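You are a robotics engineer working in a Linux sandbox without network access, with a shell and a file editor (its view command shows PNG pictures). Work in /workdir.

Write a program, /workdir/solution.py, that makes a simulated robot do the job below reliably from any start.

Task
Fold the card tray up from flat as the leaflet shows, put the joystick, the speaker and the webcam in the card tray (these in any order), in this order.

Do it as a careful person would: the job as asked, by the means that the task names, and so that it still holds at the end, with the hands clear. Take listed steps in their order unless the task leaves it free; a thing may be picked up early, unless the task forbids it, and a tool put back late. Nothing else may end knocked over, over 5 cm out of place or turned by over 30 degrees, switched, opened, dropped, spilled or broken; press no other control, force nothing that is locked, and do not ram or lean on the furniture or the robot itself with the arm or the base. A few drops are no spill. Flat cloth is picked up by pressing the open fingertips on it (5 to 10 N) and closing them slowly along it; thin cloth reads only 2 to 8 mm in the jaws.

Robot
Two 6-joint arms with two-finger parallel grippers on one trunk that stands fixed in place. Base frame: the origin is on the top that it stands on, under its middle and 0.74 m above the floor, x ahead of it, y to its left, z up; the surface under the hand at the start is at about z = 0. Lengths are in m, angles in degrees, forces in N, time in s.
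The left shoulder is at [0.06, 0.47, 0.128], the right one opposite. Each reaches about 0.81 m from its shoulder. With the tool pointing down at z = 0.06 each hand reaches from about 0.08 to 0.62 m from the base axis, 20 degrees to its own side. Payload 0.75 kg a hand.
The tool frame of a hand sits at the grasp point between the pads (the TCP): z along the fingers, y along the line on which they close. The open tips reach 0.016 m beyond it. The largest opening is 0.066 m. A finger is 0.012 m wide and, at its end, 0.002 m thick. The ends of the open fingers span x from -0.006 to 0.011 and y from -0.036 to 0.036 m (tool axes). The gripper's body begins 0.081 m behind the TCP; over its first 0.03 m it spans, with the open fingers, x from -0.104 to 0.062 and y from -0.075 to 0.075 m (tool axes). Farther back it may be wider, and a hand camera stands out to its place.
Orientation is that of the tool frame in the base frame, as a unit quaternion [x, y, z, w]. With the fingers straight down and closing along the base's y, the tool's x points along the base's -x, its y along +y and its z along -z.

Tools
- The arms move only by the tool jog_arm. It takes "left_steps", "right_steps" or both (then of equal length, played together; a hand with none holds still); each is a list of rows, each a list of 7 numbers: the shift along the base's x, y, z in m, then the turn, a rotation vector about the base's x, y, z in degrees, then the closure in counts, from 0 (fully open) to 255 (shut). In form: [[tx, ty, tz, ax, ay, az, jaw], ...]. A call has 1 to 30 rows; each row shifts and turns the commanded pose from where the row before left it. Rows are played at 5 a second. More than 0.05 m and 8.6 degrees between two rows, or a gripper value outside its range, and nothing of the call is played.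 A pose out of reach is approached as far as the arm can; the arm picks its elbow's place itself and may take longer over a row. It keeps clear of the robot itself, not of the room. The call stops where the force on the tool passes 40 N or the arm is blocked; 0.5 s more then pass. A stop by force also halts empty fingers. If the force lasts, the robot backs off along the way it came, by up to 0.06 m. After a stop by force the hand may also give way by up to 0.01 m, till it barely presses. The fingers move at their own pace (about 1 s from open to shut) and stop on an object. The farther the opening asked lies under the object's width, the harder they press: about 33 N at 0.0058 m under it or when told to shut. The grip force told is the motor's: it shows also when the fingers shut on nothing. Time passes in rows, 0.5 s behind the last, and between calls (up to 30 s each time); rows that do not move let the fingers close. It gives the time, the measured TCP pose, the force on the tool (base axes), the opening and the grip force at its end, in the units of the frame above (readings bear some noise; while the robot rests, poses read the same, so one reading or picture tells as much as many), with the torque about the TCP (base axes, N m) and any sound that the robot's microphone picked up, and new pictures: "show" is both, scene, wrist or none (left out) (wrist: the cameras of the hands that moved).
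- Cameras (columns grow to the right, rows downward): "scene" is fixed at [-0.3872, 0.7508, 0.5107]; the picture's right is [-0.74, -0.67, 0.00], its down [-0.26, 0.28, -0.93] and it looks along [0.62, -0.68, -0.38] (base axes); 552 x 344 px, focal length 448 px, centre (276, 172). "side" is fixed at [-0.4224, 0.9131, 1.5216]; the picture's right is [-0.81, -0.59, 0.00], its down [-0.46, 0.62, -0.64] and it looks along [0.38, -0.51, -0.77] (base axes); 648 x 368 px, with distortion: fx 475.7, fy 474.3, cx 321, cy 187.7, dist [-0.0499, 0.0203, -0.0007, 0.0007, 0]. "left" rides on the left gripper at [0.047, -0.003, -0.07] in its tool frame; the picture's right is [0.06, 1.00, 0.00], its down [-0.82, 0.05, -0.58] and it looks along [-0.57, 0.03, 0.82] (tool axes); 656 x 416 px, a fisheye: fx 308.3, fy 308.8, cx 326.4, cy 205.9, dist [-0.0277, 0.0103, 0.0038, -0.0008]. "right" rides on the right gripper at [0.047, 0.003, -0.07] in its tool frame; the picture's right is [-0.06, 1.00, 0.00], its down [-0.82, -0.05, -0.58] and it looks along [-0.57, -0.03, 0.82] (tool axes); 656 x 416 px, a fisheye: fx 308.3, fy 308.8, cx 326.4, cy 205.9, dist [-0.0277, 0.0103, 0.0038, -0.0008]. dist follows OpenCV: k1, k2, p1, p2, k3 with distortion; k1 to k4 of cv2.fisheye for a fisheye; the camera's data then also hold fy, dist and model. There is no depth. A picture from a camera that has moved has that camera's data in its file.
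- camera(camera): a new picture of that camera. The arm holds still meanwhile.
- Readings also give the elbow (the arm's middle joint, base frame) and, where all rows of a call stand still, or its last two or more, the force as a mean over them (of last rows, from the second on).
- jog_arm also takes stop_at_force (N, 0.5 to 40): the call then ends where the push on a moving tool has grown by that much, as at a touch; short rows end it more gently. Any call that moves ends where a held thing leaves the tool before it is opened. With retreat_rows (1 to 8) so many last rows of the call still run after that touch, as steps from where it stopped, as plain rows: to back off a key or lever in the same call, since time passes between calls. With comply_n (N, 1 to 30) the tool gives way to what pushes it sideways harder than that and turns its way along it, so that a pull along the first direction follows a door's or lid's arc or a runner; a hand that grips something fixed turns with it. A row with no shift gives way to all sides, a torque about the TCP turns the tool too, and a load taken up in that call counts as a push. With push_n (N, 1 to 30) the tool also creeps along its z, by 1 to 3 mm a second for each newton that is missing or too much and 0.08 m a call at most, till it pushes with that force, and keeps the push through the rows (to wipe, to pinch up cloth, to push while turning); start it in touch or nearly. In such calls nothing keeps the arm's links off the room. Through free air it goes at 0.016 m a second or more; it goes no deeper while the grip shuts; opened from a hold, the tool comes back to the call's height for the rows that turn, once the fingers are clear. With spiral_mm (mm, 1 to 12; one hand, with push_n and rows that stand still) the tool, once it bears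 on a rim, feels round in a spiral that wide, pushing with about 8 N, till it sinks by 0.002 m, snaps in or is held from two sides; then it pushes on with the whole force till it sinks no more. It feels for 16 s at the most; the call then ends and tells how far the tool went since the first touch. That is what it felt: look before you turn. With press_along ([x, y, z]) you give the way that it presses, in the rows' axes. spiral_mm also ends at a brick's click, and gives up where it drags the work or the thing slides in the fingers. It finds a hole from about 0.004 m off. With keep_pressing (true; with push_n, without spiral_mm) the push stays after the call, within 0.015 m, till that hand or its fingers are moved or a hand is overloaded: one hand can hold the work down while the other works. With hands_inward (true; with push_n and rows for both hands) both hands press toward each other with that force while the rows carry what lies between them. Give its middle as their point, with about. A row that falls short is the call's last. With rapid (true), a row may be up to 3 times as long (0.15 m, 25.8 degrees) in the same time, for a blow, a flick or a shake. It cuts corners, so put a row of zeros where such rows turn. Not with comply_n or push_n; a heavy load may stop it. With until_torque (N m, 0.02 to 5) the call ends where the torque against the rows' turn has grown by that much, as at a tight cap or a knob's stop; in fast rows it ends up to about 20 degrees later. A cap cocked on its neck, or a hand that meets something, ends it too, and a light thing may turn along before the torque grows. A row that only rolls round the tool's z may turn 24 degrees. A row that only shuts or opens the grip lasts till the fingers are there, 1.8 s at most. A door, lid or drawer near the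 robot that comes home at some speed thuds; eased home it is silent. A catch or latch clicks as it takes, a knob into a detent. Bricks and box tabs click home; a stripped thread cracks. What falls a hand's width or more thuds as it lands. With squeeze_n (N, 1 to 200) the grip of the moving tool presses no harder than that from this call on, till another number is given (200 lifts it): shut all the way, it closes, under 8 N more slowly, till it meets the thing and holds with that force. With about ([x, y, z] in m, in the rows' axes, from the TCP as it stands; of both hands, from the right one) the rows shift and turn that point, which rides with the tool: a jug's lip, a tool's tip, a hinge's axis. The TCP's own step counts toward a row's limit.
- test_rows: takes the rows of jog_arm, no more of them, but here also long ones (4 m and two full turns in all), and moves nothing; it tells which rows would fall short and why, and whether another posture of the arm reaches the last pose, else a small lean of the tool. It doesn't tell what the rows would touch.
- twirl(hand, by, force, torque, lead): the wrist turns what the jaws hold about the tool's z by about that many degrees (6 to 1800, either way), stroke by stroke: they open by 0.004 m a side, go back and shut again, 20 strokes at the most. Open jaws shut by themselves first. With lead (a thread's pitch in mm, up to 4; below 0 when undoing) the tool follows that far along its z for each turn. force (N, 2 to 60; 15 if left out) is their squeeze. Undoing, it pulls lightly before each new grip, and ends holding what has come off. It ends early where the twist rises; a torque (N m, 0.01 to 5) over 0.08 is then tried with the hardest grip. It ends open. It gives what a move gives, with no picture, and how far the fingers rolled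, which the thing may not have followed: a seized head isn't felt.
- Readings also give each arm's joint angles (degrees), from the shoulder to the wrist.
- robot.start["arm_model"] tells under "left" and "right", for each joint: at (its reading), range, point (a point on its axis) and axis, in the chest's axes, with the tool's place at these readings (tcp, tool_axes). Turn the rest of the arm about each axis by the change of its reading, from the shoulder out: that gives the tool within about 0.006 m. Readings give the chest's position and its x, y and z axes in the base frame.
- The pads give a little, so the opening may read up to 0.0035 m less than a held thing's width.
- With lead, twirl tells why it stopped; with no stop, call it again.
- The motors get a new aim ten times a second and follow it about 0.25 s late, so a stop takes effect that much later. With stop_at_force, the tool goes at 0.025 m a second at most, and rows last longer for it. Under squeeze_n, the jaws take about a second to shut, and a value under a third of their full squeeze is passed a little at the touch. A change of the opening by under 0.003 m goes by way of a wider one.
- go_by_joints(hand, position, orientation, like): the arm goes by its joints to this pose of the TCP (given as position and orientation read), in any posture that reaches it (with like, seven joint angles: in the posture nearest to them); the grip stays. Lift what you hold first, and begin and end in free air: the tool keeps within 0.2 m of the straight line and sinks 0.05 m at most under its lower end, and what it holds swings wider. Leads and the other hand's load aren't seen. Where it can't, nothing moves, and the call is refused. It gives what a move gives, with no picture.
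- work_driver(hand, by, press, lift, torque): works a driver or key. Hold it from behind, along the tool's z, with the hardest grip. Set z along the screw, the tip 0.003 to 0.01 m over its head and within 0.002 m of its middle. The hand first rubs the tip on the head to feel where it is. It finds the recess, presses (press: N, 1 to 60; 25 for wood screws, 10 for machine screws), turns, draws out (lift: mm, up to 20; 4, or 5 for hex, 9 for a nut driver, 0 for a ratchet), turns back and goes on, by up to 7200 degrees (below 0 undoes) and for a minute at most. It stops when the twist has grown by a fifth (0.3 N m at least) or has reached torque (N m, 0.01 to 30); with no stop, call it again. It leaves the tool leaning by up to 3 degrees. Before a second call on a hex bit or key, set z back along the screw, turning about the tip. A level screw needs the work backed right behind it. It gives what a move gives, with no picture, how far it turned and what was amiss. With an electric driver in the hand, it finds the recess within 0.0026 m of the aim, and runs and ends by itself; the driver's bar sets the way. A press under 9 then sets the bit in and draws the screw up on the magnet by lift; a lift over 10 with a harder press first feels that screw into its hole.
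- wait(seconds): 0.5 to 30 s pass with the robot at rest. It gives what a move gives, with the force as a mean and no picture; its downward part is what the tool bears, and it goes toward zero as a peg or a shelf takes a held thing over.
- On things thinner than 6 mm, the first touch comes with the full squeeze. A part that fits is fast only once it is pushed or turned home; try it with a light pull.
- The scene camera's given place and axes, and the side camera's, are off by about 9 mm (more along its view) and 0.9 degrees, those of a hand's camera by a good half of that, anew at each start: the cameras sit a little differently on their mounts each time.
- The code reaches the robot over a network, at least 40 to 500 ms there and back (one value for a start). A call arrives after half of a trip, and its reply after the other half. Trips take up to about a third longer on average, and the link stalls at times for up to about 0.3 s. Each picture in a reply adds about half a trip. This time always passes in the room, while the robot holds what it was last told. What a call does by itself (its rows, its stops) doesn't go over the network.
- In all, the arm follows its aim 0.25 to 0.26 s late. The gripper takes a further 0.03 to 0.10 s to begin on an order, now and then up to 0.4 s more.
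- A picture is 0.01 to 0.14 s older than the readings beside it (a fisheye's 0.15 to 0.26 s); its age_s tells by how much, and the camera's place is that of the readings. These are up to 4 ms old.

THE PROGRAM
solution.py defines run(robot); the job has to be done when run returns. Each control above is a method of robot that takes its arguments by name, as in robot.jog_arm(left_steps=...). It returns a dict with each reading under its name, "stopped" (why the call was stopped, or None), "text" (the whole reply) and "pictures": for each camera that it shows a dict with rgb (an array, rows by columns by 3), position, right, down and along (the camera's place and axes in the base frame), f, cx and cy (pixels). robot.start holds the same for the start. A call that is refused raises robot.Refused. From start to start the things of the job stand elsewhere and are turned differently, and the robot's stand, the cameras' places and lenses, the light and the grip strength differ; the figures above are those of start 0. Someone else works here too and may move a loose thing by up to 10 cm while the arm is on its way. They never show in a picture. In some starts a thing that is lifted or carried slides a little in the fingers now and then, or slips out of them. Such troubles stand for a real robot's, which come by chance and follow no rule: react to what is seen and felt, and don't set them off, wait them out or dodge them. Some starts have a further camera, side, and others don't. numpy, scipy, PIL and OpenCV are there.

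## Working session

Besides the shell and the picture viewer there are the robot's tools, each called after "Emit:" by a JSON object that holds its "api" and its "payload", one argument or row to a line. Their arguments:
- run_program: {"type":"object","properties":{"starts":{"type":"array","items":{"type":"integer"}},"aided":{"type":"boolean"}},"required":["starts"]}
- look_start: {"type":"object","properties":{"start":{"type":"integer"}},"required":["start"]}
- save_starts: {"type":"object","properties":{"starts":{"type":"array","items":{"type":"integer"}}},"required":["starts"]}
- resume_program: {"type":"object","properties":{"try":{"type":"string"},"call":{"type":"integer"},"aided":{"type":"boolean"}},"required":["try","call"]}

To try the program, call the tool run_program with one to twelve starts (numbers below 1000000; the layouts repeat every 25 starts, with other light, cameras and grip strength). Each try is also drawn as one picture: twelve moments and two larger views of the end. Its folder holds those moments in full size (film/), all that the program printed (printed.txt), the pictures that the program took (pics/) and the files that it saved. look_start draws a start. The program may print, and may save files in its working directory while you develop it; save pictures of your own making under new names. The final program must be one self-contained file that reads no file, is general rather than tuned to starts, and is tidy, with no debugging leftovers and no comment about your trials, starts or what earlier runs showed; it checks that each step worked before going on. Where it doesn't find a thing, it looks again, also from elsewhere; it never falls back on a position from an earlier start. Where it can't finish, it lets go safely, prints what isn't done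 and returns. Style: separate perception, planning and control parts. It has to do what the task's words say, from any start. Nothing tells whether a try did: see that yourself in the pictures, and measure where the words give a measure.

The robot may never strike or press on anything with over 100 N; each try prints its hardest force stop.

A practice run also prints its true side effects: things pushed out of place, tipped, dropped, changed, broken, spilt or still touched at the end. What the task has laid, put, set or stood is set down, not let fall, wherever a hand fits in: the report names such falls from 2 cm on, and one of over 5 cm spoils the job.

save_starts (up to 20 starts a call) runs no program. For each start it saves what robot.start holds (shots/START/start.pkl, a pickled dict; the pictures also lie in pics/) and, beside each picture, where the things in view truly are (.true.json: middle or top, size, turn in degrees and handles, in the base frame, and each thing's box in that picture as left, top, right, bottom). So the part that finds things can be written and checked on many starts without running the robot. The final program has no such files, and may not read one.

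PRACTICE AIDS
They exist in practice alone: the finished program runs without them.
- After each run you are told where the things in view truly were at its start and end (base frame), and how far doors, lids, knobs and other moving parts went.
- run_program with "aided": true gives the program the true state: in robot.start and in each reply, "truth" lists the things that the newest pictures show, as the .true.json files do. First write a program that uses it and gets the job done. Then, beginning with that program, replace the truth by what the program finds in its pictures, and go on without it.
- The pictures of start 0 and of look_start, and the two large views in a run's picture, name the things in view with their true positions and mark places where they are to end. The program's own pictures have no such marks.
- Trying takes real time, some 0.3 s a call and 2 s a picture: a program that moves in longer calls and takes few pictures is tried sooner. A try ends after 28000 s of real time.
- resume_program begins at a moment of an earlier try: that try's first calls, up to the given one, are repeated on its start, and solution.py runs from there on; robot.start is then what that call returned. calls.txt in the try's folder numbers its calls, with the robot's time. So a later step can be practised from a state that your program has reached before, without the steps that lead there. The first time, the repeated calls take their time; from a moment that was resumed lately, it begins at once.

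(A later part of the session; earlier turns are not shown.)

Emit:
{"api": "run_program", "payload": {
  "starts": [482150,73129,905580,11206,640032,250459,37761,819912,5564,998790,123466,707718]
}}

```text
start 482150: the program ran to its end; ended at 695 s after 221 calls; force stops 0; side effects: none; picture: runs/061_start482150/film.png
truly, at the start (base frame, m): card tray middle [0.133, 0.041, 0.001], turned -94.0 degrees; joystick middle [0.126, -0.238, 0.02], turned -110.0 degrees; card tray inside top [0.137, 0.041, 0.002], turned -94.0 degrees; speaker middle [0.186, -0.26, 0.014], turned -110.0 degrees; webcam middle [0.25, -0.283, 0.018], turned -110.0 degrees; purple plug middle [0.536, 0.501, 0.007], turned 90.0 degrees; purple plug middle [0.536, 0.559, 0.007], turned 90.0 degrees; yellow plug middle [0.538, 0.617, 0.007], turned 90.0 degrees; yellow plug middle [0.538, 0.675, 0.007], turned 90.0 degrees; purple lead middle [0.648, 0.53, 0.003]; kit parts tray middle [0.182, -0.258, 0.006], turned -110.0 degrees; yellow lead middle [0.648, 0.646, 0.003]; wiring chart middle [0.286, 0.82, 0.133], turned 90.0 degrees; white plug middle [0.536, 0.791, 0.007], turned 90.0 degrees; folding leaflet middle [0.412, 0.075, 0.133], turned -95.0 degrees; card tray left back ear middle [0.23, 0.157, 0.001], turned to 0.0 degrees (shut 90.0, open 0.0)
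truly, at the end (base frame, m): card tray middle [0.154, 0.012, 0.001], turned -89.0 degrees; joystick middle [0.158, -0.04, 0.018], turned -87.0 degrees; card tray inside top [0.158, 0.012, 0.002], turned -89.0 degrees; speaker middle [0.154, 0.015, 0.012], turned -108.0 degrees; webcam middle [0.154, 0.065, 0.016], turned -88.0 degrees; kit parts tray middle [0.182, -0.258, 0.006], turned -110.0 degrees; card tray left wall top middle [0.152, 0.106, 0.048], turned to 89.0 degrees (shut 90.0, open 0.0); card tray right wall top middle [0.156, -0.082, 0.048], turned to 89.1 degrees (shut 90.0, open 0.0); card tray left outer wall middle [0.152, 0.108, 0.025], turned to 89.4 degrees (shut 90.0, open 0.0); card tray left back ear middle [0.19, 0.106, 0.024], turned to 89.6 degrees (shut 90.0, open 0.0); card tray left inner wall middle [0.152, 0.103, 0.025], turned to 90.1 degrees (shut 90.0, open 0.0); card tray left front ear middle [0.114, 0.105, 0.024], turned to 89.6 degrees (shut 90.0, open 0.0); card tray right outer wall middle [0.156, -0.084, 0.025], turned to 89.4 degrees (shut 90.0, open 0.0); card tray right back ear middle [0.194, -0.081, 0.024], turned to 89.6 degrees (shut 90.0, open 0.0); card tray right inner wall middle [0.156, -0.079, 0.025], turned to 90.0 degrees (shut 90.0, open 0.0); card tray right front ear middle [0.118, -0.083, 0.024], turned to 89.6 degrees (shut 90.0, open 0.0)
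truly, parts that move: card tray left back ear turns from 90 (shut) to 0 (open) degrees: 0 at the start, -26.9 to 147.9 on the way, 89.6 at the end; card tray left inner wall turns from 90 (shut) to 0 (open) degrees: 0 at the start, 0 to 106.2 on the way, 90.1 at the end; card tray left wall top turns from 90 (shut) to 0 (open) degrees: 0 at the start, 0 to 98.5 on the way, 89 at the end; card tray left outer wall turns from 90 (shut) to 0 (open) degrees: 0 at the start, -0.2 to 90.6 on the way, 89.4 at the end; card tray left front ear turns from 90 (shut) to 0 (open) degrees: 0 at the start, -19.3 to 147.4 on the way, 89.6 at the end; card tray right inner wall turns from 90 (shut) to 0 (open) degrees: 0 at the start, 0 to 106.5 on the way, 90 at the end; card tray right wall top turns from 90 (shut) to 0 (open) degrees: 0 at the start, 0 to 94.6 on the way, 89.1 at the end; card tray right back ear turns from 90 (shut) to 0 (open) degrees: 0 at the start, -26.9 to 148.1 on the way, 89.6 at the end

start 73129: the program ran to its end; ended at 649 s after 217 calls; force stops 0; side effects: none; picture: runs/061_start73129/film.png
truly, at the start (base frame, m): card tray middle [0.146, 0.1, 0.001], turned -91.0 degrees; joystick middle [0.223, -0.283, 0.02], turned 0.0 degrees; card tray inside top [0.15, 0.1, 0.002], turned -91.0 degrees; speaker middle [0.223, -0.219, 0.014], turned 0.0 degrees; webcam middle [0.223, -0.151, 0.018], turned 0.0 degrees; folding leaflet middle [0.416, 0.112, 0.133], turned -85.0 degrees; card tray right back ear middle [0.232, -0.023, 0.001], turned to 0.0 degrees (shut 90.0, open 0.0); card tray back wall middle [0.235, 0.099, 0.001], turned to 0.0 degrees (shut 90.0, open 0.0); card tray right outer wall middle [0.144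, -0.019, 0.001], turned to 0.0 degrees (shut 90.0, open 0.0); card tray right wall top middle [0.144, -0.045, 0.001], turned to 0.0 degrees (shut 90.0, open 0.0); kit parts tray middle [0.223, -0.223, 0.006], turned 0.0 degrees; card tray right inner wall middle [0.143, -0.07, 0.001], turned to 0.0 degrees (shut 90.0, open 0.0); card tray left back ear middle [0.235, 0.222, 0.001], turned to 0.0 degrees (shut 90.0, open 0.0); card tray right front ear middle [0.056, -0.021, 0.001], turned to 0.0 degrees (shut 90.0, open 0.0); card tray front wall middle [0.056, 0.101, 0.001], turned to 0.0 degrees (shut 90.0, open 0.0); card tray left outer wall middle [0.147, 0.22, 0.001], turned to 0.0 degrees (shut 90.0, open 0.0)
truly, at the end (base frame, m): card tray middle [0.185, 0.01, 0.001], turned -89.0 degrees; joystick middle [0.184, -0.045, 0.018], turned 0.0 degrees; card tray inside top [0.189, 0.01, 0.002], turned -89.0 degrees; speaker middle [0.183, 0.01, 0.012], turned 0.0 degrees; webcam middle [0.181, 0.061, 0.016], turned 0.0 degrees; card tray left wall top middle [0.184, 0.103, 0.048], turned to 94.2 degrees (shut 90.0, open 0.0); kit parts tray middle [0.223, -0.223, 0.006], turned 0.0 degrees; card tray right wall top middle [0.186, -0.084, 0.048], turned to 89.7 degrees (shut 90.0, open 0.0); card tray left outer wall middle [0.184, 0.106, 0.025], turned to 89.4 degrees (shut 90.0, open 0.0); card tray left front ear middle [0.145, 0.103, 0.025], turned to 89.5 degrees (shut 90.0, open 0.0); card tray left inner wall middle [0.184, 0.101, 0.025], turned to 84.9 degrees (shut 90.0, open 0.0); card tray left back ear middle [0.222, 0.104, 0.025], turned to 89.5 degrees (shut 90.0, open 0.0); card tray right front ear middle [0.147, -0.084, 0.025], turned to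 89.5 degrees (shut 90.0, open 0.0); card tray right outer wall middle [0.186, -0.086, 0.025], turned to 89.4 degrees (shut 90.0, open 0.0); card tray right inner wall middle [0.186, -0.081, 0.025], turned to 89.4 degrees (shut 90.0, open 0.0); card tray right back ear middle [0.224, -0.084, 0.025], turned to 89.5 degrees (shut 90.0, open 0.0)
truly, parts that move: card tray right back ear turns from 90 (shut) to 0 (open) degrees: 0 at the start, -19.1 to 146.2 on the way, 89.5 at the end; card tray back wall turns from 90 (shut) to 0 (open) degrees: 0 at the start, 0 to 145.9 on the way, 87.1 at the end; card tray right outer wall turns from 90 (shut) to 0 (open) degrees: 0 at the start, -0.2 to 90.5 on the way, 89.4 at the end; card tray right wall top turns from 90 (shut) to 0 (open) degrees: 0 at the start, 0 to 100.4 on the way, 89.7 at the end; card tray right inner wall turns from 90 (shut) to 0 (open) degrees: 0 at the start, 0 to 106.1 on the way, 89.4 at the end; card tray left back ear turns from 90 (shut) to 0 (open) degrees: 0 at the start, -19.1 to 144.6 on the way, 89.5 at the end; card tray right front ear turns from 90 (shut) to 0 (open) degrees: 0 at the start, -21.4 to 146 on the way, 89.5 at the end; card tray front wall turns from 90 (shut) to 0 (open) degrees: 0 at the start, 0 to 146.5 on the way, 85.9 at the end

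start 905580: the program ran to its end; ended at 675 s after 240 calls; force stops 1, the hardest at 40 N; side effects: none; picture: runs/061_start905580/film.png
truly, at the start (base frame, m): card tray middle [0.165, 0.062, 0.001], turned -90.0 degrees; joystick middle [0.184, -0.221, 0.02], turned 136.0 degrees; card tray inside top [0.169, 0.062, 0.002], turned -90.0 degrees; speaker middle [0.139, -0.267, 0.014], turned 136.0 degrees; webcam middle [0.092, -0.316, 0.018], turned 136.0 degrees; purple plug middle [0.536, 0.501, 0.007], turned 90.0 degrees; purple plug middle [0.536, 0.559, 0.007], turned 90.0 degrees; yellow plug middle [0.538, 0.617, 0.007], turned 90.0 degrees; purple lead middle [0.648, 0.53, 0.003]; white plug middle [0.536, 0.733, 0.007], turned 90.0 degrees; yellow lead middle [0.648, 0.646, 0.003]; card tray left back ear middle [0.253, 0.184, 0.001], turned to 0.0 degrees (shut 90.0, open 0.0); wiring chart middle [0.286, 0.82, 0.133], turned 90.0 degrees; card tray left inner wall middle [0.165, 0.233, 0.001], turned to 0.0 degrees (shut 90.0, open 0.0); white plug middle [0.536, 0.791, 0.007], turned 90.0 degrees; folding leaflet middle [0.425, 0.086, 0.133], turned -97.0 degrees
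truly, at the end (base frame, m): card tray middle [0.175, 0.009, 0.001], turned -90.0 degrees; joystick middle [0.174, 0.059, 0.018], turned 90.0 degrees; card tray inside top [0.179, 0.009, 0.002], turned -90.0 degrees; speaker middle [0.175, -0.041, 0.012], turned 136.0 degrees; webcam middle [0.178, 0.003, 0.016], turned -178.0 degrees; kit parts tray middle [0.143, -0.265, 0.006], turned 136.0 degrees; card tray left wall top middle [0.175, 0.103, 0.048], turned to 93.2 degrees (shut 90.0, open 0.0); card tray right wall top middle [0.176, -0.085, 0.048], turned to 90.0 degrees (shut 90.0, open 0.0); card tray left outer wall middle [0.175, 0.105, 0.025], turned to 89.4 degrees (shut 90.0, open 0.0); card tray left front ear middle [0.136, 0.103, 0.025], turned to 89.5 degrees (shut 90.0, open 0.0); card tray left inner wall middle [0.175, 0.1, 0.025], turned to 86.0 degrees (shut 90.0, open 0.0); card tray left back ear middle [0.213, 0.103, 0.025], turned to 89.5 degrees (shut 90.0, open 0.0); card tray right outer wall middle [0.176, -0.087, 0.025], turned to 89.4 degrees (shut 90.0, open 0.0); card tray right front ear middle [0.137, -0.085, 0.025], turned to 89.5 degrees (shut 90.0, open 0.0); card tray right inner wall middle [0.176, -0.082, 0.025], turned to 89.1 degrees (shut 90.0, open 0.0); card tray right back ear middle [0.214, -0.084, 0.025], turned to 89.5 degrees (shut 90.0, open 0.0)
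truly, parts that move: card tray left back ear turns from 90 (shut) to 0 (open) degrees: 0 at the start, -12.2 to 147 on the way, 89.5 at the end; card tray left inner wall turns from 90 (shut) to 0 (open) degrees: 0 at the start, 0 to 106.5 on the way, 86 at the end; card tray left wall top turns from 90 (shut) to 0 (open) degrees: 0 at the start, 0 to 94.3 on the way, 93.2 at the end; card tray left outer wall turns from 90 (shut) to 0 (open) degrees: 0 at the start, -0.2 to 90.5 on the way, 89.4 at the end; card tray left front ear turns from 90 (shut) to 0 (open) degrees: 0 at the start, -19.8 to 145.2 on the way, 89.5 at the end; card tray right inner wall turns from 90 (shut) to 0 (open) degrees: 0 at the start, 0 to 107.2 on the way, 89.1 at the end; card tray right wall top turns from 90 (shut) to 0 (open) degrees: 0 at the start, 0 to 99.8 on the way, 90 at the end; card tray right outer wall turns from 90 (shut) to 0 (open) degrees: 0 at the start, -0.2 to 90.2 on the way, 89.4 at the end
raise_wall front: stopped in row 2 (left hand): the force on the tool passed its limit at 40 N (the readings are from after the stop); the commanded pose is now the measured one

start 11206: the program ran to its end; ended at 678 s after 236 calls; force stops 0; side effects: none; picture: runs/061_start11206/film.png
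truly, at the start (base frame, m): card tray middle [0.133, 0.105, 0.001], turned -91.0 degrees; joystick middle [0.131, -0.198, 0.02], turned -171.0 degrees; card tray inside top [0.137, 0.105, 0.002], turned -91.0 degrees; speaker middle [0.14, -0.261, 0.014], turned -171.0 degrees; webcam middle [0.151, -0.328, 0.018], turned -171.0 degrees; folding leaflet middle [0.414, 0.103, 0.133], turned -103.0 degrees; card tray right back ear middle [0.219, -0.018, 0.001], turned to 0.0 degrees (shut 90.0, open 0.0); card tray back wall middle [0.222, 0.104, 0.001], turned to 0.0 degrees (shut 90.0, open 0.0); card tray right outer wall middle [0.131, -0.014, 0.001], turned to 0.0 degrees (shut 90.0, open 0.0); card tray right wall top middle [0.131, -0.04, 0.001], turned to 0.0 degrees (shut 90.0, open 0.0); card tray right inner wall middle [0.13, -0.065, 0.001], turned to 0.0 degrees (shut 90.0, open 0.0); card tray left back ear middle [0.223, 0.226, 0.001], turned to 0.0 degrees (shut 90.0, open 0.0); card tray right front ear middle [0.043, -0.016, 0.001], turned to 0.0 degrees (shut 90.0, open 0.0); card tray front wall middle [0.043, 0.107, 0.001], turned to 0.0 degrees (shut 90.0, open 0.0); card tray left outer wall middle [0.134, 0.225, 0.001], turned to 0.0 degrees (shut 90.0, open 0.0); card tray left wall top middle [0.135, 0.251, 0.001], turned to 0.0 degrees (shut 90.0, open 0.0)
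truly, at the end (base frame, m): card tray middle [0.18, 0.011, 0.001], turned -91.0 degrees; joystick middle [0.181, 0.064, 0.018], turned 179.0 degrees; card tray inside top [0.184, 0.011, 0.002], turned -91.0 degrees; speaker middle [0.182, 0.012, 0.012], turned -171.0 degrees; webcam middle [0.181, -0.041, 0.016], turned -180.0 degrees; kit parts tray middle [0.14, -0.257, 0.006], turned -171.0 degrees; card tray left wall top middle [0.182, 0.105, 0.048], turned to 94.1 degrees (shut 90.0, open 0.0); card tray right wall top middle [0.179, -0.083, 0.048], turned to 88.6 degrees (shut 90.0, open 0.0); card tray left outer wall middle [0.182, 0.107, 0.025], turned to 89.4 degrees (shut 90.0, open 0.0); card tray left front ear middle [0.143, 0.105, 0.025], turned to 89.5 degrees (shut 90.0, open 0.0); card tray left inner wall middle [0.182, 0.102, 0.025], turned to 85.1 degrees (shut 90.0, open 0.0); card tray left back ear middle [0.22, 0.104, 0.024], turned to 89.6 degrees (shut 90.0, open 0.0); card tray right outer wall middle [0.179, -0.085, 0.025], turned to 89.4 degrees (shut 90.0, open 0.0); card tray right front ear middle [0.14, -0.082, 0.025], turned to 89.5 degrees (shut 90.0, open 0.0); card tray right inner wall middle [0.179, -0.08, 0.025], turned to 90.6 degrees (shut 90.0, open 0.0); card tray right back ear middle [0.217, -0.083, 0.024], turned to 89.5 degrees (shut 90.0, open 0.0)
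truly, parts that move: card tray right back ear turns from 90 (shut) to 0 (open) degrees: 0 at the start, -10.7 to 145.8 on the way, 89.5 at the end; card tray back wall turns from 90 (shut) to 0 (open) degrees: 0 at the start, 0 to 142.7 on the way, 87.6 at the end; card tray right outer wall turns from 90 (shut) to 0 (open) degrees: 0 at the start, -0.2 to 90.5 on the way, 89.4 at the end; card tray right wall top turns from 90 (shut) to 0 (open) degrees: 0 at the start, 0 to 100.5 on the way, 88.6 at the end; card tray right inner wall turns from 90 (shut) to 0 (open) degrees: 0 at the start, 0 to 106.2 on the way, 90.6 at the end; card tray left back ear turns from 90 (shut) to 0 (open) degrees: 0 at the start, -10.7 to 146.6 on the way, 89.6 at the end; card tray right front ear turns from 90 (shut) to 0 (open) degrees: 0 at the start, -21 to 144.6 on the way, 89.5 at the end; card tray front wall turns from 90 (shut) to 0 (open) degrees: 0 at the start, 0 to 146.4 on the way, 86 at the end

start 640032: the program ran to its end; ended at 697 s after 240 calls; force stops 0; side effects: none; picture: runs/061_start640032/film.png
truly, at the start (base frame, m): card tray middle [0.152, 0.112, 0.001], turned -99.0 degrees; joystick middle [0.112, -0.312, 0.02], turned -34.0 degrees; card tray inside top [0.156, 0.112, 0.002], turned -99.0 degrees; speaker middle [0.147, -0.259, 0.014], turned -34.0 degrees; webcam middle [0.185, -0.202, 0.018], turned -34.0 degrees; purple plug middle [0.536, 0.501, 0.007], turned 90.0 degrees; purple plug middle [0.536, 0.559, 0.007], turned 90.0 degrees; yellow plug middle [0.538, 0.617, 0.007], turned 90.0 degrees; yellow plug middle [0.538, 0.675, 0.007], turned 90.0 degrees; purple lead middle [0.648, 0.53, 0.003];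 card tray left back ear middle [0.257, 0.22, 0.001], turned to 0.0 degrees (shut 90.0, open 0.0); card tray left inner wall middle [0.178, 0.281, 0.001], turned to 0.0 degrees (shut 90.0, open 0.0); white plug middle [0.536, 0.733, 0.007], turned 90.0 degrees; card tray left wall top middle [0.174, 0.256, 0.001], turned to 0.0 degrees (shut 90.0, open 0.0); yellow lead middle [0.648, 0.646, 0.003]; wiring chart middle [0.286, 0.82, 0.133], turned 90.0 degrees
truly, at the end (base frame, m): card tray middle [0.17, 0.012, 0.001], turned -90.0 degrees; joystick middle [0.171, -0.043, 0.018], turned -3.0 degrees; card tray inside top [0.174, 0.012, 0.002], turned -90.0 degrees; speaker middle [0.169, 0.012, 0.012], turned -34.0 degrees; webcam middle [0.173, 0.061, 0.016], turned 1.0 degrees; kit parts tray middle [0.145, -0.262, 0.006], turned -34.0 degrees; card tray left wall top middle [0.171, 0.106, 0.048], turned to 94.6 degrees (shut 90.0, open 0.0); card tray left outer wall middle [0.171, 0.108, 0.025], turned to 89.4 degrees (shut 90.0, open 0.0); card tray right wall top middle [0.17, -0.082, 0.048], turned to 92.3 degrees (shut 90.0, open 0.0); card tray left front ear middle [0.132, 0.106, 0.025], turned to 89.5 degrees (shut 90.0, open 0.0); card tray left inner wall middle [0.171, 0.103, 0.025], turned to 84.5 degrees (shut 90.0, open 0.0); card tray left back ear middle [0.208, 0.105, 0.024], turned to 89.6 degrees (shut 90.0, open 0.0); card tray right outer wall middle [0.17, -0.084, 0.025], turned to 89.4 degrees (shut 90.0, open 0.0); card tray right front ear middle [0.131, -0.082, 0.025], turned to 89.5 degrees (shut 90.0, open 0.0); card tray right inner wall middle [0.17, -0.079, 0.025], turned to 86.8 degrees (shut 90.0, open 0.0); card tray right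 back ear middle [0.207, -0.082, 0.024], turned to 89.6 degrees (shut 90.0, open 0.0)
truly, parts that move: card tray left back ear turns from 90 (shut) to 0 (open) degrees: 0 at the start, -19.1 to 146.6 on the way, 89.6 at the end; card tray left inner wall turns from 90 (shut) to 0 (open) degrees: 0 at the start, 0 to 106.1 on the way, 84.5 at the end; card tray left wall top turns from 90 (shut) to 0 (open) degrees: 0 at the start, 0 to 100.3 on the way, 94.6 at the end; card tray left outer wall turns from 90 (shut) to 0 (open) degrees: 0 at the start, -0.6 to 90.2 on the way, 89.4 at the end; card tray left front ear turns from 90 (shut) to 0 (open) degrees: 0 at the start, -23.4 to 146 on the way, 89.5 at the end; card tray front wall turns from 90 (shut) to 0 (open) degrees: 0 at the start, 0 to 147.2 on the way, 85.9 at the end; card tray back wall turns from 90 (shut) to 0 (open) degrees: 0 at the start, 0 to 145.9 on the way, 89.1 at the end; card tray right inner wall turns from 90 (shut) to 0 (open) degrees: 0 at the start, 0 to 106.4 on the way, 86.8 at the end

start 250459: the program ran to its end; ended at 739 s after 239 calls; force stops 0; side effects: none; picture: runs/061_start250459/film.png
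truly, at the start (base frame, m): card tray middle [0.166, 0.108, 0.001], turned -95.0 degrees; joystick middle [0.194, -0.291, 0.02], turned 31.0 degrees; card tray inside top [0.17, 0.108, 0.002], turned -95.0 degrees; speaker middle [0.161, -0.236, 0.014], turned 31.0 degrees; webcam middle [0.126, -0.178, 0.018], turned 31.0 degrees; folding leaflet middle [0.406, -0.015, 0.133], turned -96.0 degrees; card tray right back ear middle [0.244, -0.021, 0.001], turned to 0.0 degrees (shut 90.0, open 0.0); card tray back wall middle [0.255, 0.101, 0.001], turned to 0.0 degrees (shut 90.0, open 0.0); card tray right outer wall middle [0.156, -0.011, 0.001], turned to 0.0 degrees (shut 90.0, open 0.0); card tray right wall top middle [0.154, -0.037, 0.001], turned to 0.0 degrees (shut 90.0, open 0.0); card tray left back ear middle [0.264, 0.223, 0.001], turned to 0.0 degrees (shut 90.0, open 0.0); card tray right inner wall middle [0.152, -0.062, 0.001], turned to 0.0 degrees (shut 90.0, open 0.0); kit parts tray middle [0.163, -0.24, 0.006], turned 31.0 degrees; card tray left outer wall middle [0.176, 0.227, 0.001], turned to 0.0 degrees (shut 90.0, open 0.0); card tray left wall top middle [0.178, 0.253, 0.001], turned to 0.0 degrees (shut 90.0, open 0.0); card tray right front ear middle [0.068, -0.007, 0.001], turned to 0.0 degrees (shut 90.0, open 0.0)
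truly, at the end (base frame, m): card tray middle [0.177, 0.013, 0.001], turned -90.0 degrees; joystick middle [0.175, -0.04, 0.018], turned 90.0 degrees; card tray inside top [0.181, 0.013, 0.002], turned -90.0 degrees; speaker middle [0.173, 0.014, 0.012], turned 31.0 degrees; webcam middle [0.171, 0.063, 0.016], turned 1.0 degrees; kit parts tray middle [0.163, -0.24, 0.006], turned 31.0 degrees; card tray left wall top middle [0.177, 0.107, 0.048], turned to 95.2 degrees (shut 90.0, open 0.0); card tray right wall top middle [0.176, -0.081, 0.048], turned to 88.8 degrees (shut 90.0, open 0.0); card tray left outer wall middle [0.177, 0.109, 0.025], turned to 89.4 degrees (shut 90.0, open 0.0); card tray left front ear middle [0.138, 0.107, 0.025], turned to 89.5 degrees (shut 90.0, open 0.0); card tray left inner wall middle [0.177, 0.104, 0.025], turned to 83.9 degrees (shut 90.0, open 0.0); card tray left back ear middle [0.214, 0.107, 0.024], turned to 89.6 degrees (shut 90.0, open 0.0); card tray right outer wall middle [0.176, -0.083, 0.025], turned to 89.4 degrees (shut 90.0, open 0.0); card tray right front ear middle [0.138, -0.08, 0.025], turned to 89.5 degrees (shut 90.0, open 0.0); card tray right inner wall middle [0.176, -0.078, 0.025], turned to 90.3 degrees (shut 90.0, open 0.0); card tray right back ear middle [0.214, -0.08, 0.024], turned to 89.6 degrees (shut 90.0, open 0.0)
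truly, parts that move: card tray right back ear turns from 90 (shut) to 0 (open) degrees: 0 at the start, -21.8 to 146.2 on the way, 89.6 at the end; card tray back wall turns from 90 (shut) to 0 (open) degrees: 0 at the start, 0 to 146.8 on the way, 88.8 at the end; card tray right outer wall turns from 90 (shut) to 0 (open) degrees: 0 at the start, -2 to 90.5 on the way, 89.4 at the end; card tray right wall top turns from 90 (shut) to 0 (open) degrees: 0 at the start, -4.1 to 93.4 on the way, 88.8 at the end; card tray left back ear turns from 90 (shut) to 0 (open) degrees: 0 at the start, -21.8 to 144 on the way, 89.6 at the end; card tray right inner wall turns from 90 (shut) to 0 (open) degrees: 0 at the start, -0.1 to 106.6 on the way, 90.3 at the end; card tray left outer wall turns from 90 (shut) to 0 (open) degrees: 0 at the start, -0.2 to 89.7 on the way, 89.4 at the end; card tray left wall top turns from 90 (shut) to 0 (open) degrees: 0 at the start, 0 to 100.5 on the way, 95.2 at the end

start 37761: the program ran to its end; ended at 675 s after 237 calls; force stops 1, the hardest at 46 N; side effects: none; picture: runs/061_start37761/film.png
truly, at the start (base frame, m): card tray middle [0.161, 0.107, 0.001], turned -93.0 degrees; joystick middle [0.04, -0.258, 0.02], turned -54.0 degrees; card tray inside top [0.165, 0.107, 0.002], turned -93.0 degrees; speaker middle [0.092, -0.22, 0.014], turned -54.0 degrees; webcam middle [0.147, -0.18, 0.018], turned -54.0 degrees; folding leaflet middle [0.387, 0.1, 0.133], turned -100.0 degrees; card tray right back ear middle [0.241, -0.021, 0.001], turned to 0.0 degrees (shut 90.0, open 0.0); card tray back wall middle [0.25, 0.102, 0.001], turned to 0.0 degrees (shut 90.0, open 0.0); card tray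 right outer wall middle [0.153, -0.012, 0.001], turned to 0.0 degrees (shut 90.0, open 0.0); card tray right wall top middle [0.152, -0.038, 0.001], turned to 0.0 degrees (shut 90.0, open 0.0); card tray right inner wall middle [0.15, -0.063, 0.001], turned to 0.0 degrees (shut 90.0, open 0.0); card tray right front ear middle [0.065, -0.01, 0.001], turned to 0.0 degrees (shut 90.0, open 0.0); card tray left back ear middle [0.256, 0.224, 0.001], turned to 0.0 degrees (shut 90.0, open 0.0); card tray front wall middle [0.071, 0.112, 0.001], turned to 0.0 degrees (shut 90.0, open 0.0); card tray left outer wall middle [0.168, 0.226, 0.001], turned to 0.0 degrees (shut 90.0, open 0.0); card tray left wall top middle [0.17, 0.252, 0.001], turned to 0.0 degrees (shut 90.0, open 0.0)
truly, at the end (base frame, m): card tray middle [0.179, 0.009, 0.001], turned -90.0 degrees; joystick middle [0.178, -0.042, 0.018], turned -91.0 degrees; card tray inside top [0.183, 0.009, 0.002], turned -90.0 degrees; speaker middle [0.177, 0.012, 0.012], turned -54.0 degrees; webcam middle [0.178, 0.058, 0.016], turned -90.0 degrees; card tray left wall top middle [0.179, 0.103, 0.048], turned to 89.3 degrees (shut 90.0, open 0.0); kit parts tray middle [0.088, -0.223, 0.006], turned -54.0 degrees; card tray right wall top middle [0.179, -0.084, 0.048], turned to 88.5 degrees (shut 90.0, open 0.0); card tray left outer wall middle [0.179, 0.105, 0.025], turned to 89.4 degrees (shut 90.0, open 0.0); card tray left front ear middle [0.14, 0.103, 0.025], turned to 89.5 degrees (shut 90.0, open 0.0); card tray left inner wall middle [0.179, 0.1, 0.025], turned to 89.8 degrees (shut 90.0, open 0.0); card tray left back ear middle [0.217, 0.103, 0.024], turned to 89.6 degrees (shut 90.0, open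 0.0); card tray right outer wall middle [0.179, -0.087, 0.025], turned to 89.4 degrees (shut 90.0, open 0.0); card tray right front ear middle [0.14, -0.084, 0.025], turned to 89.5 degrees (shut 90.0, open 0.0); card tray right inner wall middle [0.179, -0.082, 0.025], turned to 90.6 degrees (shut 90.0, open 0.0); card tray right back ear middle [0.217, -0.084, 0.024], turned to 89.6 degrees (shut 90.0, open 0.0)
truly, parts that move: card tray right back ear turns from 90 (shut) to 0 (open) degrees: 0 at the start, -14.3 to 148.6 on the way, 89.6 at the end; card tray back wall turns from 90 (shut) to 0 (open) degrees: 0 at the start, 0 to 144.5 on the way, 88.3 at the end; card tray right outer wall turns from 90 (shut) to 0 (open) degrees: 0 at the start, -0.2 to 90.6 on the way, 89.4 at the end; card tray right wall top turns from 90 (shut) to 0 (open) degrees: 0 at the start, 0 to 100.2 on the way, 88.5 at the end; card tray right inner wall turns from 90 (shut) to 0 (open) degrees: 0 at the start, -0.3 to 106.1 on the way, 90.6 at the end; card tray right front ear turns from 90 (shut) to 0 (open) degrees: 0 at the start, -18.8 to 141.3 on the way, 89.5 at the end; card tray left back ear turns from 90 (shut) to 0 (open) degrees: 0 at the start, -14.3 to 144.5 on the way, 89.6 at the end; card tray front wall turns from 90 (shut) to 0 (open) degrees: 0 at the start, 0 to 145.6 on the way, 85.9 at the end
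raise_wall front: stopped in row 2 (left hand): the force on the tool passed its limit at 46 N (the readings are from after the stop); the commanded pose is now the measured one

start 819912: the program ran to its end; ended at 642 s after 215 calls; force stops 0; side effects: none; picture: runs/061_start819912/film.png
truly, at the start (base frame, m): card tray middle [0.182, 0.06, 0.001], turned -87.0 degrees; joystick middle [0.115, -0.256, 0.02], turned -65.0 degrees; card tray inside top [0.186, 0.06, 0.002], turned -87.0 degrees; speaker middle [0.173, -0.229, 0.014], turned -65.0 degrees; webcam middle [0.234, -0.2, 0.018], turned -65.0 degrees; card tray back wall middle [0.271, 0.065, 0.001], turned to 0.0 degrees (shut 90.0, open 0.0); folding leaflet middle [0.422, 0.121, 0.133], turned -92.0 degrees; card tray right back ear middle [0.277, -0.057, 0.001], turned to 0.0 degrees (shut 90.0, open 0.0); card tray right outer wall middle [0.188, -0.059, 0.001], turned to 0.0 degrees (shut 90.0, open 0.0); card tray right wall top middle [0.19, -0.085, 0.001], turned to 0.0 degrees (shut 90.0, open 0.0); card tray right inner wall middle [0.191, -0.111, 0.001], turned to 0.0 degrees (shut 90.0, open 0.0); card tray left back ear middle [0.263, 0.187, 0.001], turned to 0.0 degrees (shut 90.0, open 0.0); card tray front wall middle [0.092, 0.055, 0.001], turned to 0.0 degrees (shut 90.0, open 0.0); card tray right front ear middle [0.101, -0.067, 0.001], turned to 0.0 degrees (shut 90.0, open 0.0); card tray left outer wall middle [0.175, 0.179, 0.001], turned to 0.0 degrees (shut 90.0, open 0.0); kit parts tray middle [0.169, -0.231, 0.006], turned -65.0 degrees
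truly, at the end (base frame, m): card tray middle [0.175, 0.01, 0.001], turned -90.0 degrees; joystick middle [0.173, -0.042, 0.018], turned -88.0 degrees; card tray inside top [0.179, 0.01, 0.002], turned -90.0 degrees; speaker middle [0.178, 0.012, 0.012], turned -65.0 degrees; webcam middle [0.172, 0.062, 0.016], turned -88.0 degrees; kit parts tray middle [0.169, -0.232, 0.006], turned -65.0 degrees; card tray left wall top middle [0.175, 0.104, 0.048], turned to 90.6 degrees (shut 90.0, open 0.0); card tray right wall top middle [0.175, -0.083, 0.048], turned to 94.0 degrees (shut 90.0, open 0.0); card tray left outer wall middle [0.175, 0.106, 0.025], turned to 89.4 degrees (shut 90.0, open 0.0); card tray left front ear middle [0.137, 0.104, 0.025], turned to 89.5 degrees (shut 90.0, open 0.0); card tray left inner wall middle [0.175, 0.101, 0.025], turned to 88.5 degrees (shut 90.0, open 0.0); card tray right outer wall middle [0.175, -0.086, 0.025], turned to 89.4 degrees (shut 90.0, open 0.0); card tray left back ear middle [0.213, 0.104, 0.024], turned to 89.6 degrees (shut 90.0, open 0.0); card tray right front ear middle [0.136, -0.083, 0.025], turned to 89.5 degrees (shut 90.0, open 0.0); card tray right inner wall middle [0.175, -0.081, 0.025], turned to 85.1 degrees (shut 90.0, open 0.0); card tray right back ear middle [0.213, -0.083, 0.024], turned to 89.6 degrees (shut 90.0, open 0.0)
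truly, parts that move: card tray back wall turns from 90 (shut) to 0 (open) degrees: 0 at the start, 0 to 145 on the way, 87.8 at the end; card tray right back ear turns from 90 (shut) to 0 (open) degrees: 0 at the start, -15.4 to 147.1 on the way, 89.6 at the end; card tray right outer wall turns from 90 (shut) to 0 (open) degrees: 0 at the start, -0.2 to 90.5 on the way, 89.4 at the end; card tray right wall top turns from 90 (shut) to 0 (open) degrees: 0 at the start, -0.1 to 100.4 on the way, 94 at the end; card tray right inner wall turns from 90 (shut) to 0 (open) degrees: 0 at the start, -0.1 to 105.6 on the way, 85.1 at the end; card tray left back ear turns from 90 (shut) to 0 (open) degrees: 0 at the start, -15.4 to 146.1 on the way, 89.6 at the end; card tray front wall turns from 90 (shut) to 0 (open) degrees: 0 at the start, 0 to 147.1 on the way, 85.9 at the end; card tray right front ear turns from 90 (shut) to 0 (open) degrees: 0 at the start, -23.1 to 142.2 on the way, 89.5 at the end

start 5564: the program ran to its end; ended at 821 s after 253 calls; force stops 0; side effects: none; picture: runs/061_start5564/film.png
truly, at the start (base frame, m): card tray middle [0.166, 0.095, 0.001], turned -100.0 degrees; joystick middle [0.04, -0.278, 0.02], turned -100.0 degrees; card tray inside top [0.17, 0.095, 0.002], turned -100.0 degrees; speaker middle [0.103, -0.289, 0.014], turned -100.0 degrees; webcam middle [0.17, -0.302, 0.018], turned -100.0 degrees; folding leaflet middle [0.392, 0.049, 0.133], turned -98.0 degrees; card tray right back ear middle [0.231, -0.041, 0.001], turned to 0.0 degrees (shut 90.0, open 0.0); card tray back wall middle [0.254, 0.079, 0.001], turned to 0.0 degrees (shut 90.0, open 0.0); card tray right outer wall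 middle [0.144, -0.022, 0.001], turned to 0.0 degrees (shut 90.0, open 0.0); card tray right wall top middle [0.14, -0.048, 0.001], turned to 0.0 degrees (shut 90.0, open 0.0); card tray right inner wall middle [0.135, -0.073, 0.001], turned to 0.0 degrees (shut 90.0, open 0.0); card tray left back ear middle [0.274, 0.2, 0.001], turned to 0.0 degrees (shut 90.0, open 0.0); card tray right front ear middle [0.057, -0.009, 0.001], turned to 0.0 degrees (shut 90.0, open 0.0); card tray front wall middle [0.078, 0.111, 0.001], turned to 0.0 degrees (shut 90.0, open 0.0); card tray left outer wall middle [0.187, 0.213, 0.001], turned to 0.0 degrees (shut 90.0, open 0.0); card tray left wall top middle [0.192, 0.238, 0.001], turned to 0.0 degrees (shut 90.0, open 0.0)
truly, at the end (base frame, m): card tray middle [0.178, 0.0, 0.001], turned -89.0 degrees; joystick middle [0.178, -0.002, 0.018], turned -92.0 degrees; card tray inside top [0.182, 0.0, 0.002], turned -89.0 degrees; speaker middle [0.176, -0.054, 0.012], turned -103.0 degrees; webcam middle [0.181, 0.051, 0.016], turned -90.0 degrees; kit parts tray middle [0.099, -0.289, 0.006], turned -100.0 degrees; card tray left wall top middle [0.177, 0.094, 0.048], turned to 89.7 degrees (shut 90.0, open 0.0); card tray right wall top middle [0.179, -0.093, 0.048], turned to 90.1 degrees (shut 90.0, open 0.0); card tray left outer wall middle [0.177, 0.096, 0.025], turned to 89.4 degrees (shut 90.0, open 0.0); card tray left front ear middle [0.138, 0.094, 0.025], turned to 89.5 degrees (shut 90.0, open 0.0); card tray left inner wall middle [0.177, 0.091, 0.025], turned to 89.4 degrees (shut 90.0, open 0.0); card tray right outer wall middle [0.179, -0.096, 0.025], turned to 89.4 degrees (shut 90.0, open 0.0); card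 tray right front ear middle [0.14, -0.094, 0.025], turned to 89.5 degrees (shut 90.0, open 0.0); card tray left back ear middle [0.214, 0.094, 0.024], turned to 89.6 degrees (shut 90.0, open 0.0); card tray right inner wall middle [0.179, -0.091, 0.025], turned to 89.1 degrees (shut 90.0, open 0.0); card tray right back ear middle [0.216, -0.093, 0.024], turned to 89.6 degrees (shut 90.0, open 0.0)
truly, parts that move: card tray right back ear turns from 90 (shut) to 0 (open) degrees: 0 at the start, -21.4 to 146.4 on the way, 89.6 at the end; card tray back wall turns from 90 (shut) to 0 (open) degrees: 0 at the start, 0 to 146.7 on the way, 88.8 at the end; card tray right outer wall turns from 90 (shut) to 0 (open) degrees: 0 at the start, -0.2 to 90.4 on the way, 89.4 at the end; card tray right wall top turns from 90 (shut) to 0 (open) degrees: 0 at the start, 0 to 100.2 on the way, 90.1 at the end; card tray right inner wall turns from 90 (shut) to 0 (open) degrees: 0 at the start, 0 to 106.4 on the way, 89.1 at the end; card tray left back ear turns from 90 (shut) to 0 (open) degrees: 0 at the start, -21.4 to 144.6 on the way, 89.6 at the end; card tray right front ear turns from 90 (shut) to 0 (open) degrees: 0 at the start, -18.4 to 145.6 on the way, 89.5 at the end; card tray front wall turns from 90 (shut) to 0 (open) degrees: 0 at the start, 0 to 145.5 on the way, 86.3 at the end
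packing: the speaker is not where it was

start 998790: the program ran to its end; ended at 751 s after 227 calls; force stops 0; side effects: none; picture: runs/061_start998790/film.png
truly, at the start (base frame, m): card tray middle [0.137, -0.043, 0.001], turned -93.0 degrees; joystick middle [0.287, -0.361, 0.02], turned 87.0 degrees; card tray inside top [0.141, -0.043, 0.002], turned -93.0 degrees; speaker middle [0.223, -0.357, 0.014], turned 87.0 degrees; webcam middle [0.155, -0.353, 0.018], turned 87.0 degrees; folding leaflet middle [0.414, -0.068, 0.133], turned -89.0 degrees; card tray back wall middle [0.226, -0.048, 0.001], turned to 0.0 degrees (shut 90.0, open 0.0); card tray left back ear middle [0.232, 0.074, 0.001], turned to 0.0 degrees (shut 90.0, open 0.0); card tray left outer wall middle [0.144, 0.077, 0.001], turned to 0.0 degrees (shut 90.0, open 0.0); card tray left wall top middle [0.146, 0.102, 0.001], turned to 0.0 degrees (shut 90.0, open 0.0); kit parts tray middle [0.227, -0.357, 0.006], turned 87.0 degrees; card tray left inner wall middle [0.147, 0.128, 0.001], turned to 0.0 degrees (shut 90.0, open 0.0); card tray right back ear middle [0.217, -0.17, 0.001], turned to 0.0 degrees (shut 90.0, open 0.0); card tray right outer wall middle [0.13, -0.162, 0.001], turned to 0.0 degrees (shut 90.0, open 0.0); card tray front wall middle [0.047, -0.037, 0.001], turned to 0.0 degrees (shut 90.0, open 0.0); card tray left front ear middle [0.056, 0.085, 0.001], turned to 0.0 degrees (shut 90.0, open 0.0)
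truly, at the end (base frame, m): card tray middle [0.179, 0.008, 0.001], turned -91.0 degrees; joystick middle [0.177, 0.058, 0.018], turned 93.0 degrees; card tray inside top [0.183, 0.008, 0.002], turned -91.0 degrees; speaker middle [0.176, -0.043, 0.012], turned 87.0 degrees; webcam middle [0.177, 0.002, 0.016], turned 87.0 degrees; card tray left wall top middle [0.18, 0.101, 0.048], turned to 88.0 degrees (shut 90.0, open 0.0); card tray right wall top middle [0.177, -0.086, 0.048], turned to 90.2 degrees (shut 90.0, open 0.0); card tray left outer wall middle [0.18, 0.104, 0.025], turned to 89.4 degrees (shut 90.0, open 0.0); card tray left front ear middle [0.142, 0.102, 0.025], turned to 89.5 degrees (shut 90.0, open 0.0); card tray left inner wall middle [0.18, 0.099, 0.025], turned to 91.1 degrees (shut 90.0, open 0.0); card tray left back ear middle [0.218, 0.101, 0.025], turned to 89.5 degrees (shut 90.0, open 0.0); card tray right outer wall middle [0.177, -0.088, 0.025], turned to 89.4 degrees (shut 90.0, open 0.0); card tray right front ear middle [0.139, -0.085, 0.025], turned to 89.5 degrees (shut 90.0, open 0.0); card tray right inner wall middle [0.177, -0.083, 0.025], turned to 88.9 degrees (shut 90.0, open 0.0); kit parts tray middle [0.227, -0.357, 0.006], turned 87.0 degrees; card tray right back ear middle [0.215, -0.087, 0.025], turned to 89.5 degrees (shut 90.0, open 0.0)
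truly, parts that move: card tray back wall turns from 90 (shut) to 0 (open) degrees: 0 at the start, 0 to 146 on the way, 87 at the end; card tray left back ear turns from 90 (shut) to 0 (open) degrees: 0 at the start, -19.4 to 145.8 on the way, 89.5 at the end; card tray left outer wall turns from 90 (shut) to 0 (open) degrees: 0 at the start, -0.2 to 90.5 on the way, 89.4 at the end; card tray left wall top turns from 90 (shut) to 0 (open) degrees: 0 at the start, 0 to 99.7 on the way, 88 at the end; card tray left inner wall turns from 90 (shut) to 0 (open) degrees: 0 at the start, 0 to 106.3 on the way, 91.1 at the end; card tray right back ear turns from 90 (shut) to 0 (open) degrees: 0 at the start, -19.4 to 146 on the way, 89.5 at the end; card tray right outer wall turns from 90 (shut) to 0 (open) degrees: 0 at the start, -2.1 to 90.3 on the way, 89.4 at the end; card tray front wall turns from 90 (shut) to 0 (open) degrees: 0 at the start, 0 to 146.4 on the way, 85.9 at the end

start 123466: the program ran to its end; ended at 713 s after 232 calls; force stops 0; side effects: none; picture: runs/061_start123466/film.png
truly, at the start (base frame, m): card tray middle [0.165, 0.11, 0.001], turned -91.0 degrees; joystick middle [0.066, -0.197, 0.02], turned -131.0 degrees; card tray inside top [0.169, 0.11, 0.002], turned -91.0 degrees; speaker middle [0.114, -0.239, 0.014], turned -131.0 degrees; webcam middle [0.165, -0.284, 0.018], turned -131.0 degrees; folding leaflet middle [0.409, 0.051, 0.133], turned -91.0 degrees; card tray right back ear middle [0.251, -0.013, 0.001], turned to 0.0 degrees (shut 90.0, open 0.0); card tray right outer wall middle [0.163, -0.009, 0.001], turned to 0.0 degrees (shut 90.0, open 0.0); card tray right wall top middle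 [0.163, -0.035, 0.001], turned to 0.0 degrees (shut 90.0, open 0.0); card tray back wall middle [0.254, 0.109, 0.001], turned to 0.0 degrees (shut 90.0, open 0.0); card tray right inner wall middle [0.162, -0.06, 0.001], turned to 0.0 degrees (shut 90.0, open 0.0); card tray right front ear middle [0.075, -0.011, 0.001], turned to 0.0 degrees (shut 90.0, open 0.0); card tray front wall middle [0.075, 0.112, 0.001], turned to 0.0 degrees (shut 90.0, open 0.0); card tray left back ear middle [0.255, 0.231, 0.001], turned to 0.0 degrees (shut 90.0, open 0.0); card tray left outer wall middle [0.167, 0.23, 0.001], turned to 0.0 degrees (shut 90.0, open 0.0); kit parts tray middle [0.111, -0.237, 0.006], turned -131.0 degrees
truly, at the end (base frame, m): card tray middle [0.18, 0.012, 0.001], turned -90.0 degrees; joystick middle [0.18, 0.062, 0.018], turned -93.0 degrees; card tray inside top [0.184, 0.012, 0.002], turned -90.0 degrees; speaker middle [0.176, -0.04, 0.012], turned -131.0 degrees; webcam middle [0.175, 0.005, 0.016], turned -92.0 degrees; kit parts tray middle [0.111, -0.237, 0.006], turned -131.0 degrees; card tray left wall top middle [0.179, 0.106, 0.048], turned to 94.7 degrees (shut 90.0, open 0.0); card tray right wall top middle [0.18, -0.082, 0.048], turned to 89.0 degrees (shut 90.0, open 0.0); card tray left outer wall middle [0.179, 0.108, 0.025], turned to 89.4 degrees (shut 90.0, open 0.0); card tray left front ear middle [0.141, 0.105, 0.025], turned to 89.5 degrees (shut 90.0, open 0.0); card tray left inner wall middle [0.179, 0.103, 0.025], turned to 84.4 degrees (shut 90.0, open 0.0); card tray left back ear middle [0.217, 0.106, 0.024], turned to 89.6 degrees (shut 90.0, open 0.0); card tray right outer wall middle [0.18, -0.084, 0.025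], turned to 89.4 degrees (shut 90.0, open 0.0); card tray right front ear middle [0.142, -0.082, 0.025], turned to 89.5 degrees (shut 90.0, open 0.0); card tray right inner wall middle [0.18, -0.079, 0.025], turned to 90.2 degrees (shut 90.0, open 0.0); card tray right back ear middle [0.218, -0.081, 0.024], turned to 89.6 degrees (shut 90.0, open 0.0)
truly, parts that move: card tray right back ear turns from 90 (shut) to 0 (open) degrees: 0 at the start, -13.6 to 146.1 on the way, 89.6 at the end; card tray right outer wall turns from 90 (shut) to 0 (open) degrees: 0 at the start, -0.2 to 90.4 on the way, 89.4 at the end; card tray right wall top turns from 90 (shut) to 0 (open) degrees: 0 at the start, 0 to 100.2 on the way, 89 at the end; card tray back wall turns from 90 (shut) to 0 (open) degrees: 0 at the start, 0 to 144.1 on the way, 87.8 at the end; card tray right inner wall turns from 90 (shut) to 0 (open) degrees: 0 at the start, 0 to 106.1 on the way, 90.2 at the end; card tray right front ear turns from 90 (shut) to 0 (open) degrees: 0 at the start, -17.3 to 147.1 on the way, 89.5 at the end; card tray front wall turns from 90 (shut) to 0 (open) degrees: 0 at the start, 0 to 145.2 on the way, 85.9 at the end; card tray left back ear turns from 90 (shut) to 0 (open) degrees: 0 at the start, -13.6 to 145.6 on the way, 89.6 at the end

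start 707718: the program ran to its end; ended at 699 s after 241 calls; force stops 0; side effects: none; picture: runs/061_start707718/film.png
truly, at the start (base frame, m): card tray middle [0.134, 0.098, 0.001], turned -91.0 degrees; joystick middle [0.136, -0.319, 0.02], turned 2.0 degrees; card tray inside top [0.138, 0.098, 0.002], turned -91.0 degrees; speaker middle [0.134, -0.255, 0.014], turned 2.0 degrees; webcam middle [0.132, -0.187, 0.018], turned 2.0 degrees; purple plug middle [0.536, 0.501, 0.007], turned 90.0 degrees; purple plug middle [0.536, 0.559, 0.007], turned 90.0 degrees; yellow plug middle [0.538, 0.617, 0.007], turned 90.0 degrees; yellow plug middle [0.538, 0.675, 0.007], turned 90.0 degrees; purple lead middle [0.648, 0.53, 0.003]; white plug middle [0.536, 0.733, 0.007], turned 90.0 degrees; card tray left back ear middle [0.225, 0.218, 0.001], turned to 0.0 degrees (shut 90.0, open 0.0); kit parts tray middle [0.134, -0.259, 0.006], turned 2.0 degrees; yellow lead middle [0.648, 0.646, 0.003]; card tray left inner wall middle [0.138, 0.268, 0.001], turned to 0.0 degrees (shut 90.0, open 0.0); wiring chart middle [0.286, 0.82, 0.133], turned 90.0 degrees
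truly, at the end (base frame, m): card tray middle [0.164, 0.009, 0.001], turned -90.0 degrees; joystick middle [0.163, -0.046, 0.018], turned -4.0 degrees; card tray inside top [0.168, 0.009, 0.002], turned -90.0 degrees; speaker middle [0.162, 0.01, 0.012], turned 1.0 degrees; webcam middle [0.164, 0.058, 0.016], turned -1.0 degrees; kit parts tray middle [0.135, -0.258, 0.006], turned 2.0 degrees; card tray left wall top middle [0.164, 0.103, 0.048], turned to 88.5 degrees (shut 90.0, open 0.0); card tray right wall top middle [0.163, -0.085, 0.048], turned to 90.0 degrees (shut 90.0, open 0.0); card tray left outer wall middle [0.164, 0.105, 0.025], turned to 89.4 degrees (shut 90.0, open 0.0); card tray left front ear middle [0.126, 0.103, 0.025], turned to 89.5 degrees (shut 90.0, open 0.0); card tray left inner wall middle [0.164, 0.1, 0.025], turned to 90.6 degrees (shut 90.0, open 0.0); card tray left back ear middle [0.202, 0.102, 0.024], turned to 89.6 degrees (shut 90.0, open 0.0); card tray right outer wall middle [0.163, -0.087, 0.025], turned to 89.4 degrees (shut 90.0, open 0.0); card tray right inner wall middle [0.163, -0.082, 0.025], turned to 89.1 degrees (shut 90.0, open 0.0); card tray right front ear middle [0.125, -0.085, 0.025], turned to 89.5 degrees (shut 90.0, open 0.0); card tray right back ear middle [0.201, -0.085, 0.024], turned to 89.6 degrees (shut 90.0, open 0.0)
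truly, parts that move: card tray left back ear turns from 90 (shut) to 0 (open) degrees: 0 at the start, -15 to 143.4 on the way, 89.6 at the end; card tray left inner wall turns from 90 (shut) to 0 (open) degrees: 0 at the start, 0 to 110 on the way, 90.6 at the end; card tray left wall top turns from 90 (shut) to 0 (open) degrees: 0 at the start, 0 to 100.7 on the way, 88.5 at the end; card tray left outer wall turns from 90 (shut) to 0 (open) degrees: 0 at the start, -0.2 to 90.5 on the way, 89.4 at the end; card tray left front ear turns from 90 (shut) to 0 (open) degrees: 0 at the start, -17.2 to 147.2 on the way, 89.5 at the end; card tray back wall turns from 90 (shut) to 0 (open) degrees: 0 at the start, 0 to 144.8 on the way, 87.8 at the end; card tray right inner wall turns from 90 (shut) to 0 (open) degrees: 0 at the start, 0 to 106.5 on the way, 89.1 at the end; card tray front wall turns from 90 (shut) to 0 (open) degrees: 0 at the start, 0 to 145.1 on the way, 85.9 at the end
stand_flap left: left hand out of reach, approached as far as the arm can: row 4 (row 4: the arm would meet the robot's body; short by 0.006 m and 0.0 degrees)
```

```bash
cd /workdir; cp solution.py tmp/final_061.py; ls runs/061_start5564/pics | grep png | tail -22 | tr '\n' ' '; echo; for d in runs/059* runs/055*; do grep -E 'tuck_flap|seat_flap|click' $d/log.txt | sed -E 's/ v[0-9]+//; s/heard[^:]*://' | cut -c1-50 | tr '\n' ';'; echo; done; grep -B8 -m1 ' P ' runs/059_start112/moves.txt
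```

```text
241_left.png 241_right.png 247_left.png 247_right.png 249_right.png 250_right.png 253_right.png 258_left.png 262_right.png 263_right.png 265_right.png 272_left.png 276_right.png 277_right.png 279_right.png 287_left.png 287_right.png 289_right.png 290_right.png 292_right.png 297_left.png 302_right.png 
399 tuck_flap right 0 call 140;  >>  click, click;503 tuck_flap left 0 call 175;  >>  click, click;
362 tuck_flap right 0 call 118;  >>  click, click;483 tuck_flap left 0 call 157;  >>  click, click;
394 tuck_flap right 0 call 126;  >>  click, click;500 tuck_flap left 0 call 159;  >>  click, click;
448 tuck_flap right 0 call 151;  >>  click, click;554 tuck_flap left 0 call 184;  >>  click, click;
411 tuck_flap right 0 call 137;  >>  click, click;529 tuck_flap left 0 call 176;  >>  click, click;
424 tuck_flap right 0 call 138;  >>  click, click;550 tuck_flap left 0 call 178;  >>  click, click;
407 tuck_flap right 0 call 146;  >>  click, click;523 tuck_flap left 0 call 185;  >>  click, click;
494 tuck_flap right 0 call 152;  >>  click, click;630 tuck_flap left 0 call 192;  >>  click, click;
425 tuck_flap right 0 call 141;  >>  click, click;533 tuck_flap left 0 call 174;  >>  click, click;
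375 tuck_flap right 0 call 130;  >>  click, click;480 tuck_flap left 0 call 165;  >>  click, click;
499 tuck_flap right 0 call 172;  >>  click, click;648 tuck_flap left 0 call 219;  >>  click, click;
418 tuck_flap right 0 call 143;  >>  click, click;539 tuck_flap left 0 call 184;  >>  click, click;
389 tuck_flap right 0 call 136;  >>  click, click;506 tuck_flap left 0 call 176;  >>  click, click;
183 526 l 1 e [-1. -0.  1.] F [ 0. -4. 21.] w5.6 g14 
184 528 l 2 e [-1.  1.  1.] F [-2.  7.  0.] w40.5 g0 
185 530 l 1 e [-1.  0.  1.] F [-0.  1. -4.] w40.5 g0 
186 534 l 1 e [-0. -0.  1.] F [1. 1. 2.] w50.1 g0 
187 537 l 3 e [-2.  1. -0.] F [ 4. -4. 24.] w50.0 g0 
189 543 l 2 e [-4. -3.  2.] F [-0. -2.  4.] w44.1 g0 
190 546 l 1 e [-3. -2.  1.] F [ 1. -3.  6.] w1.5 g14 
193 552 l 1 e [-2. -1.  1.] F [ 1. -2. -0.] w30.6 g0 
196 559 P 2 v76 [173. -20. 134.] e [-3.  0. -3.] F [ -2. -13.  -4.] w66.0 g0 
```

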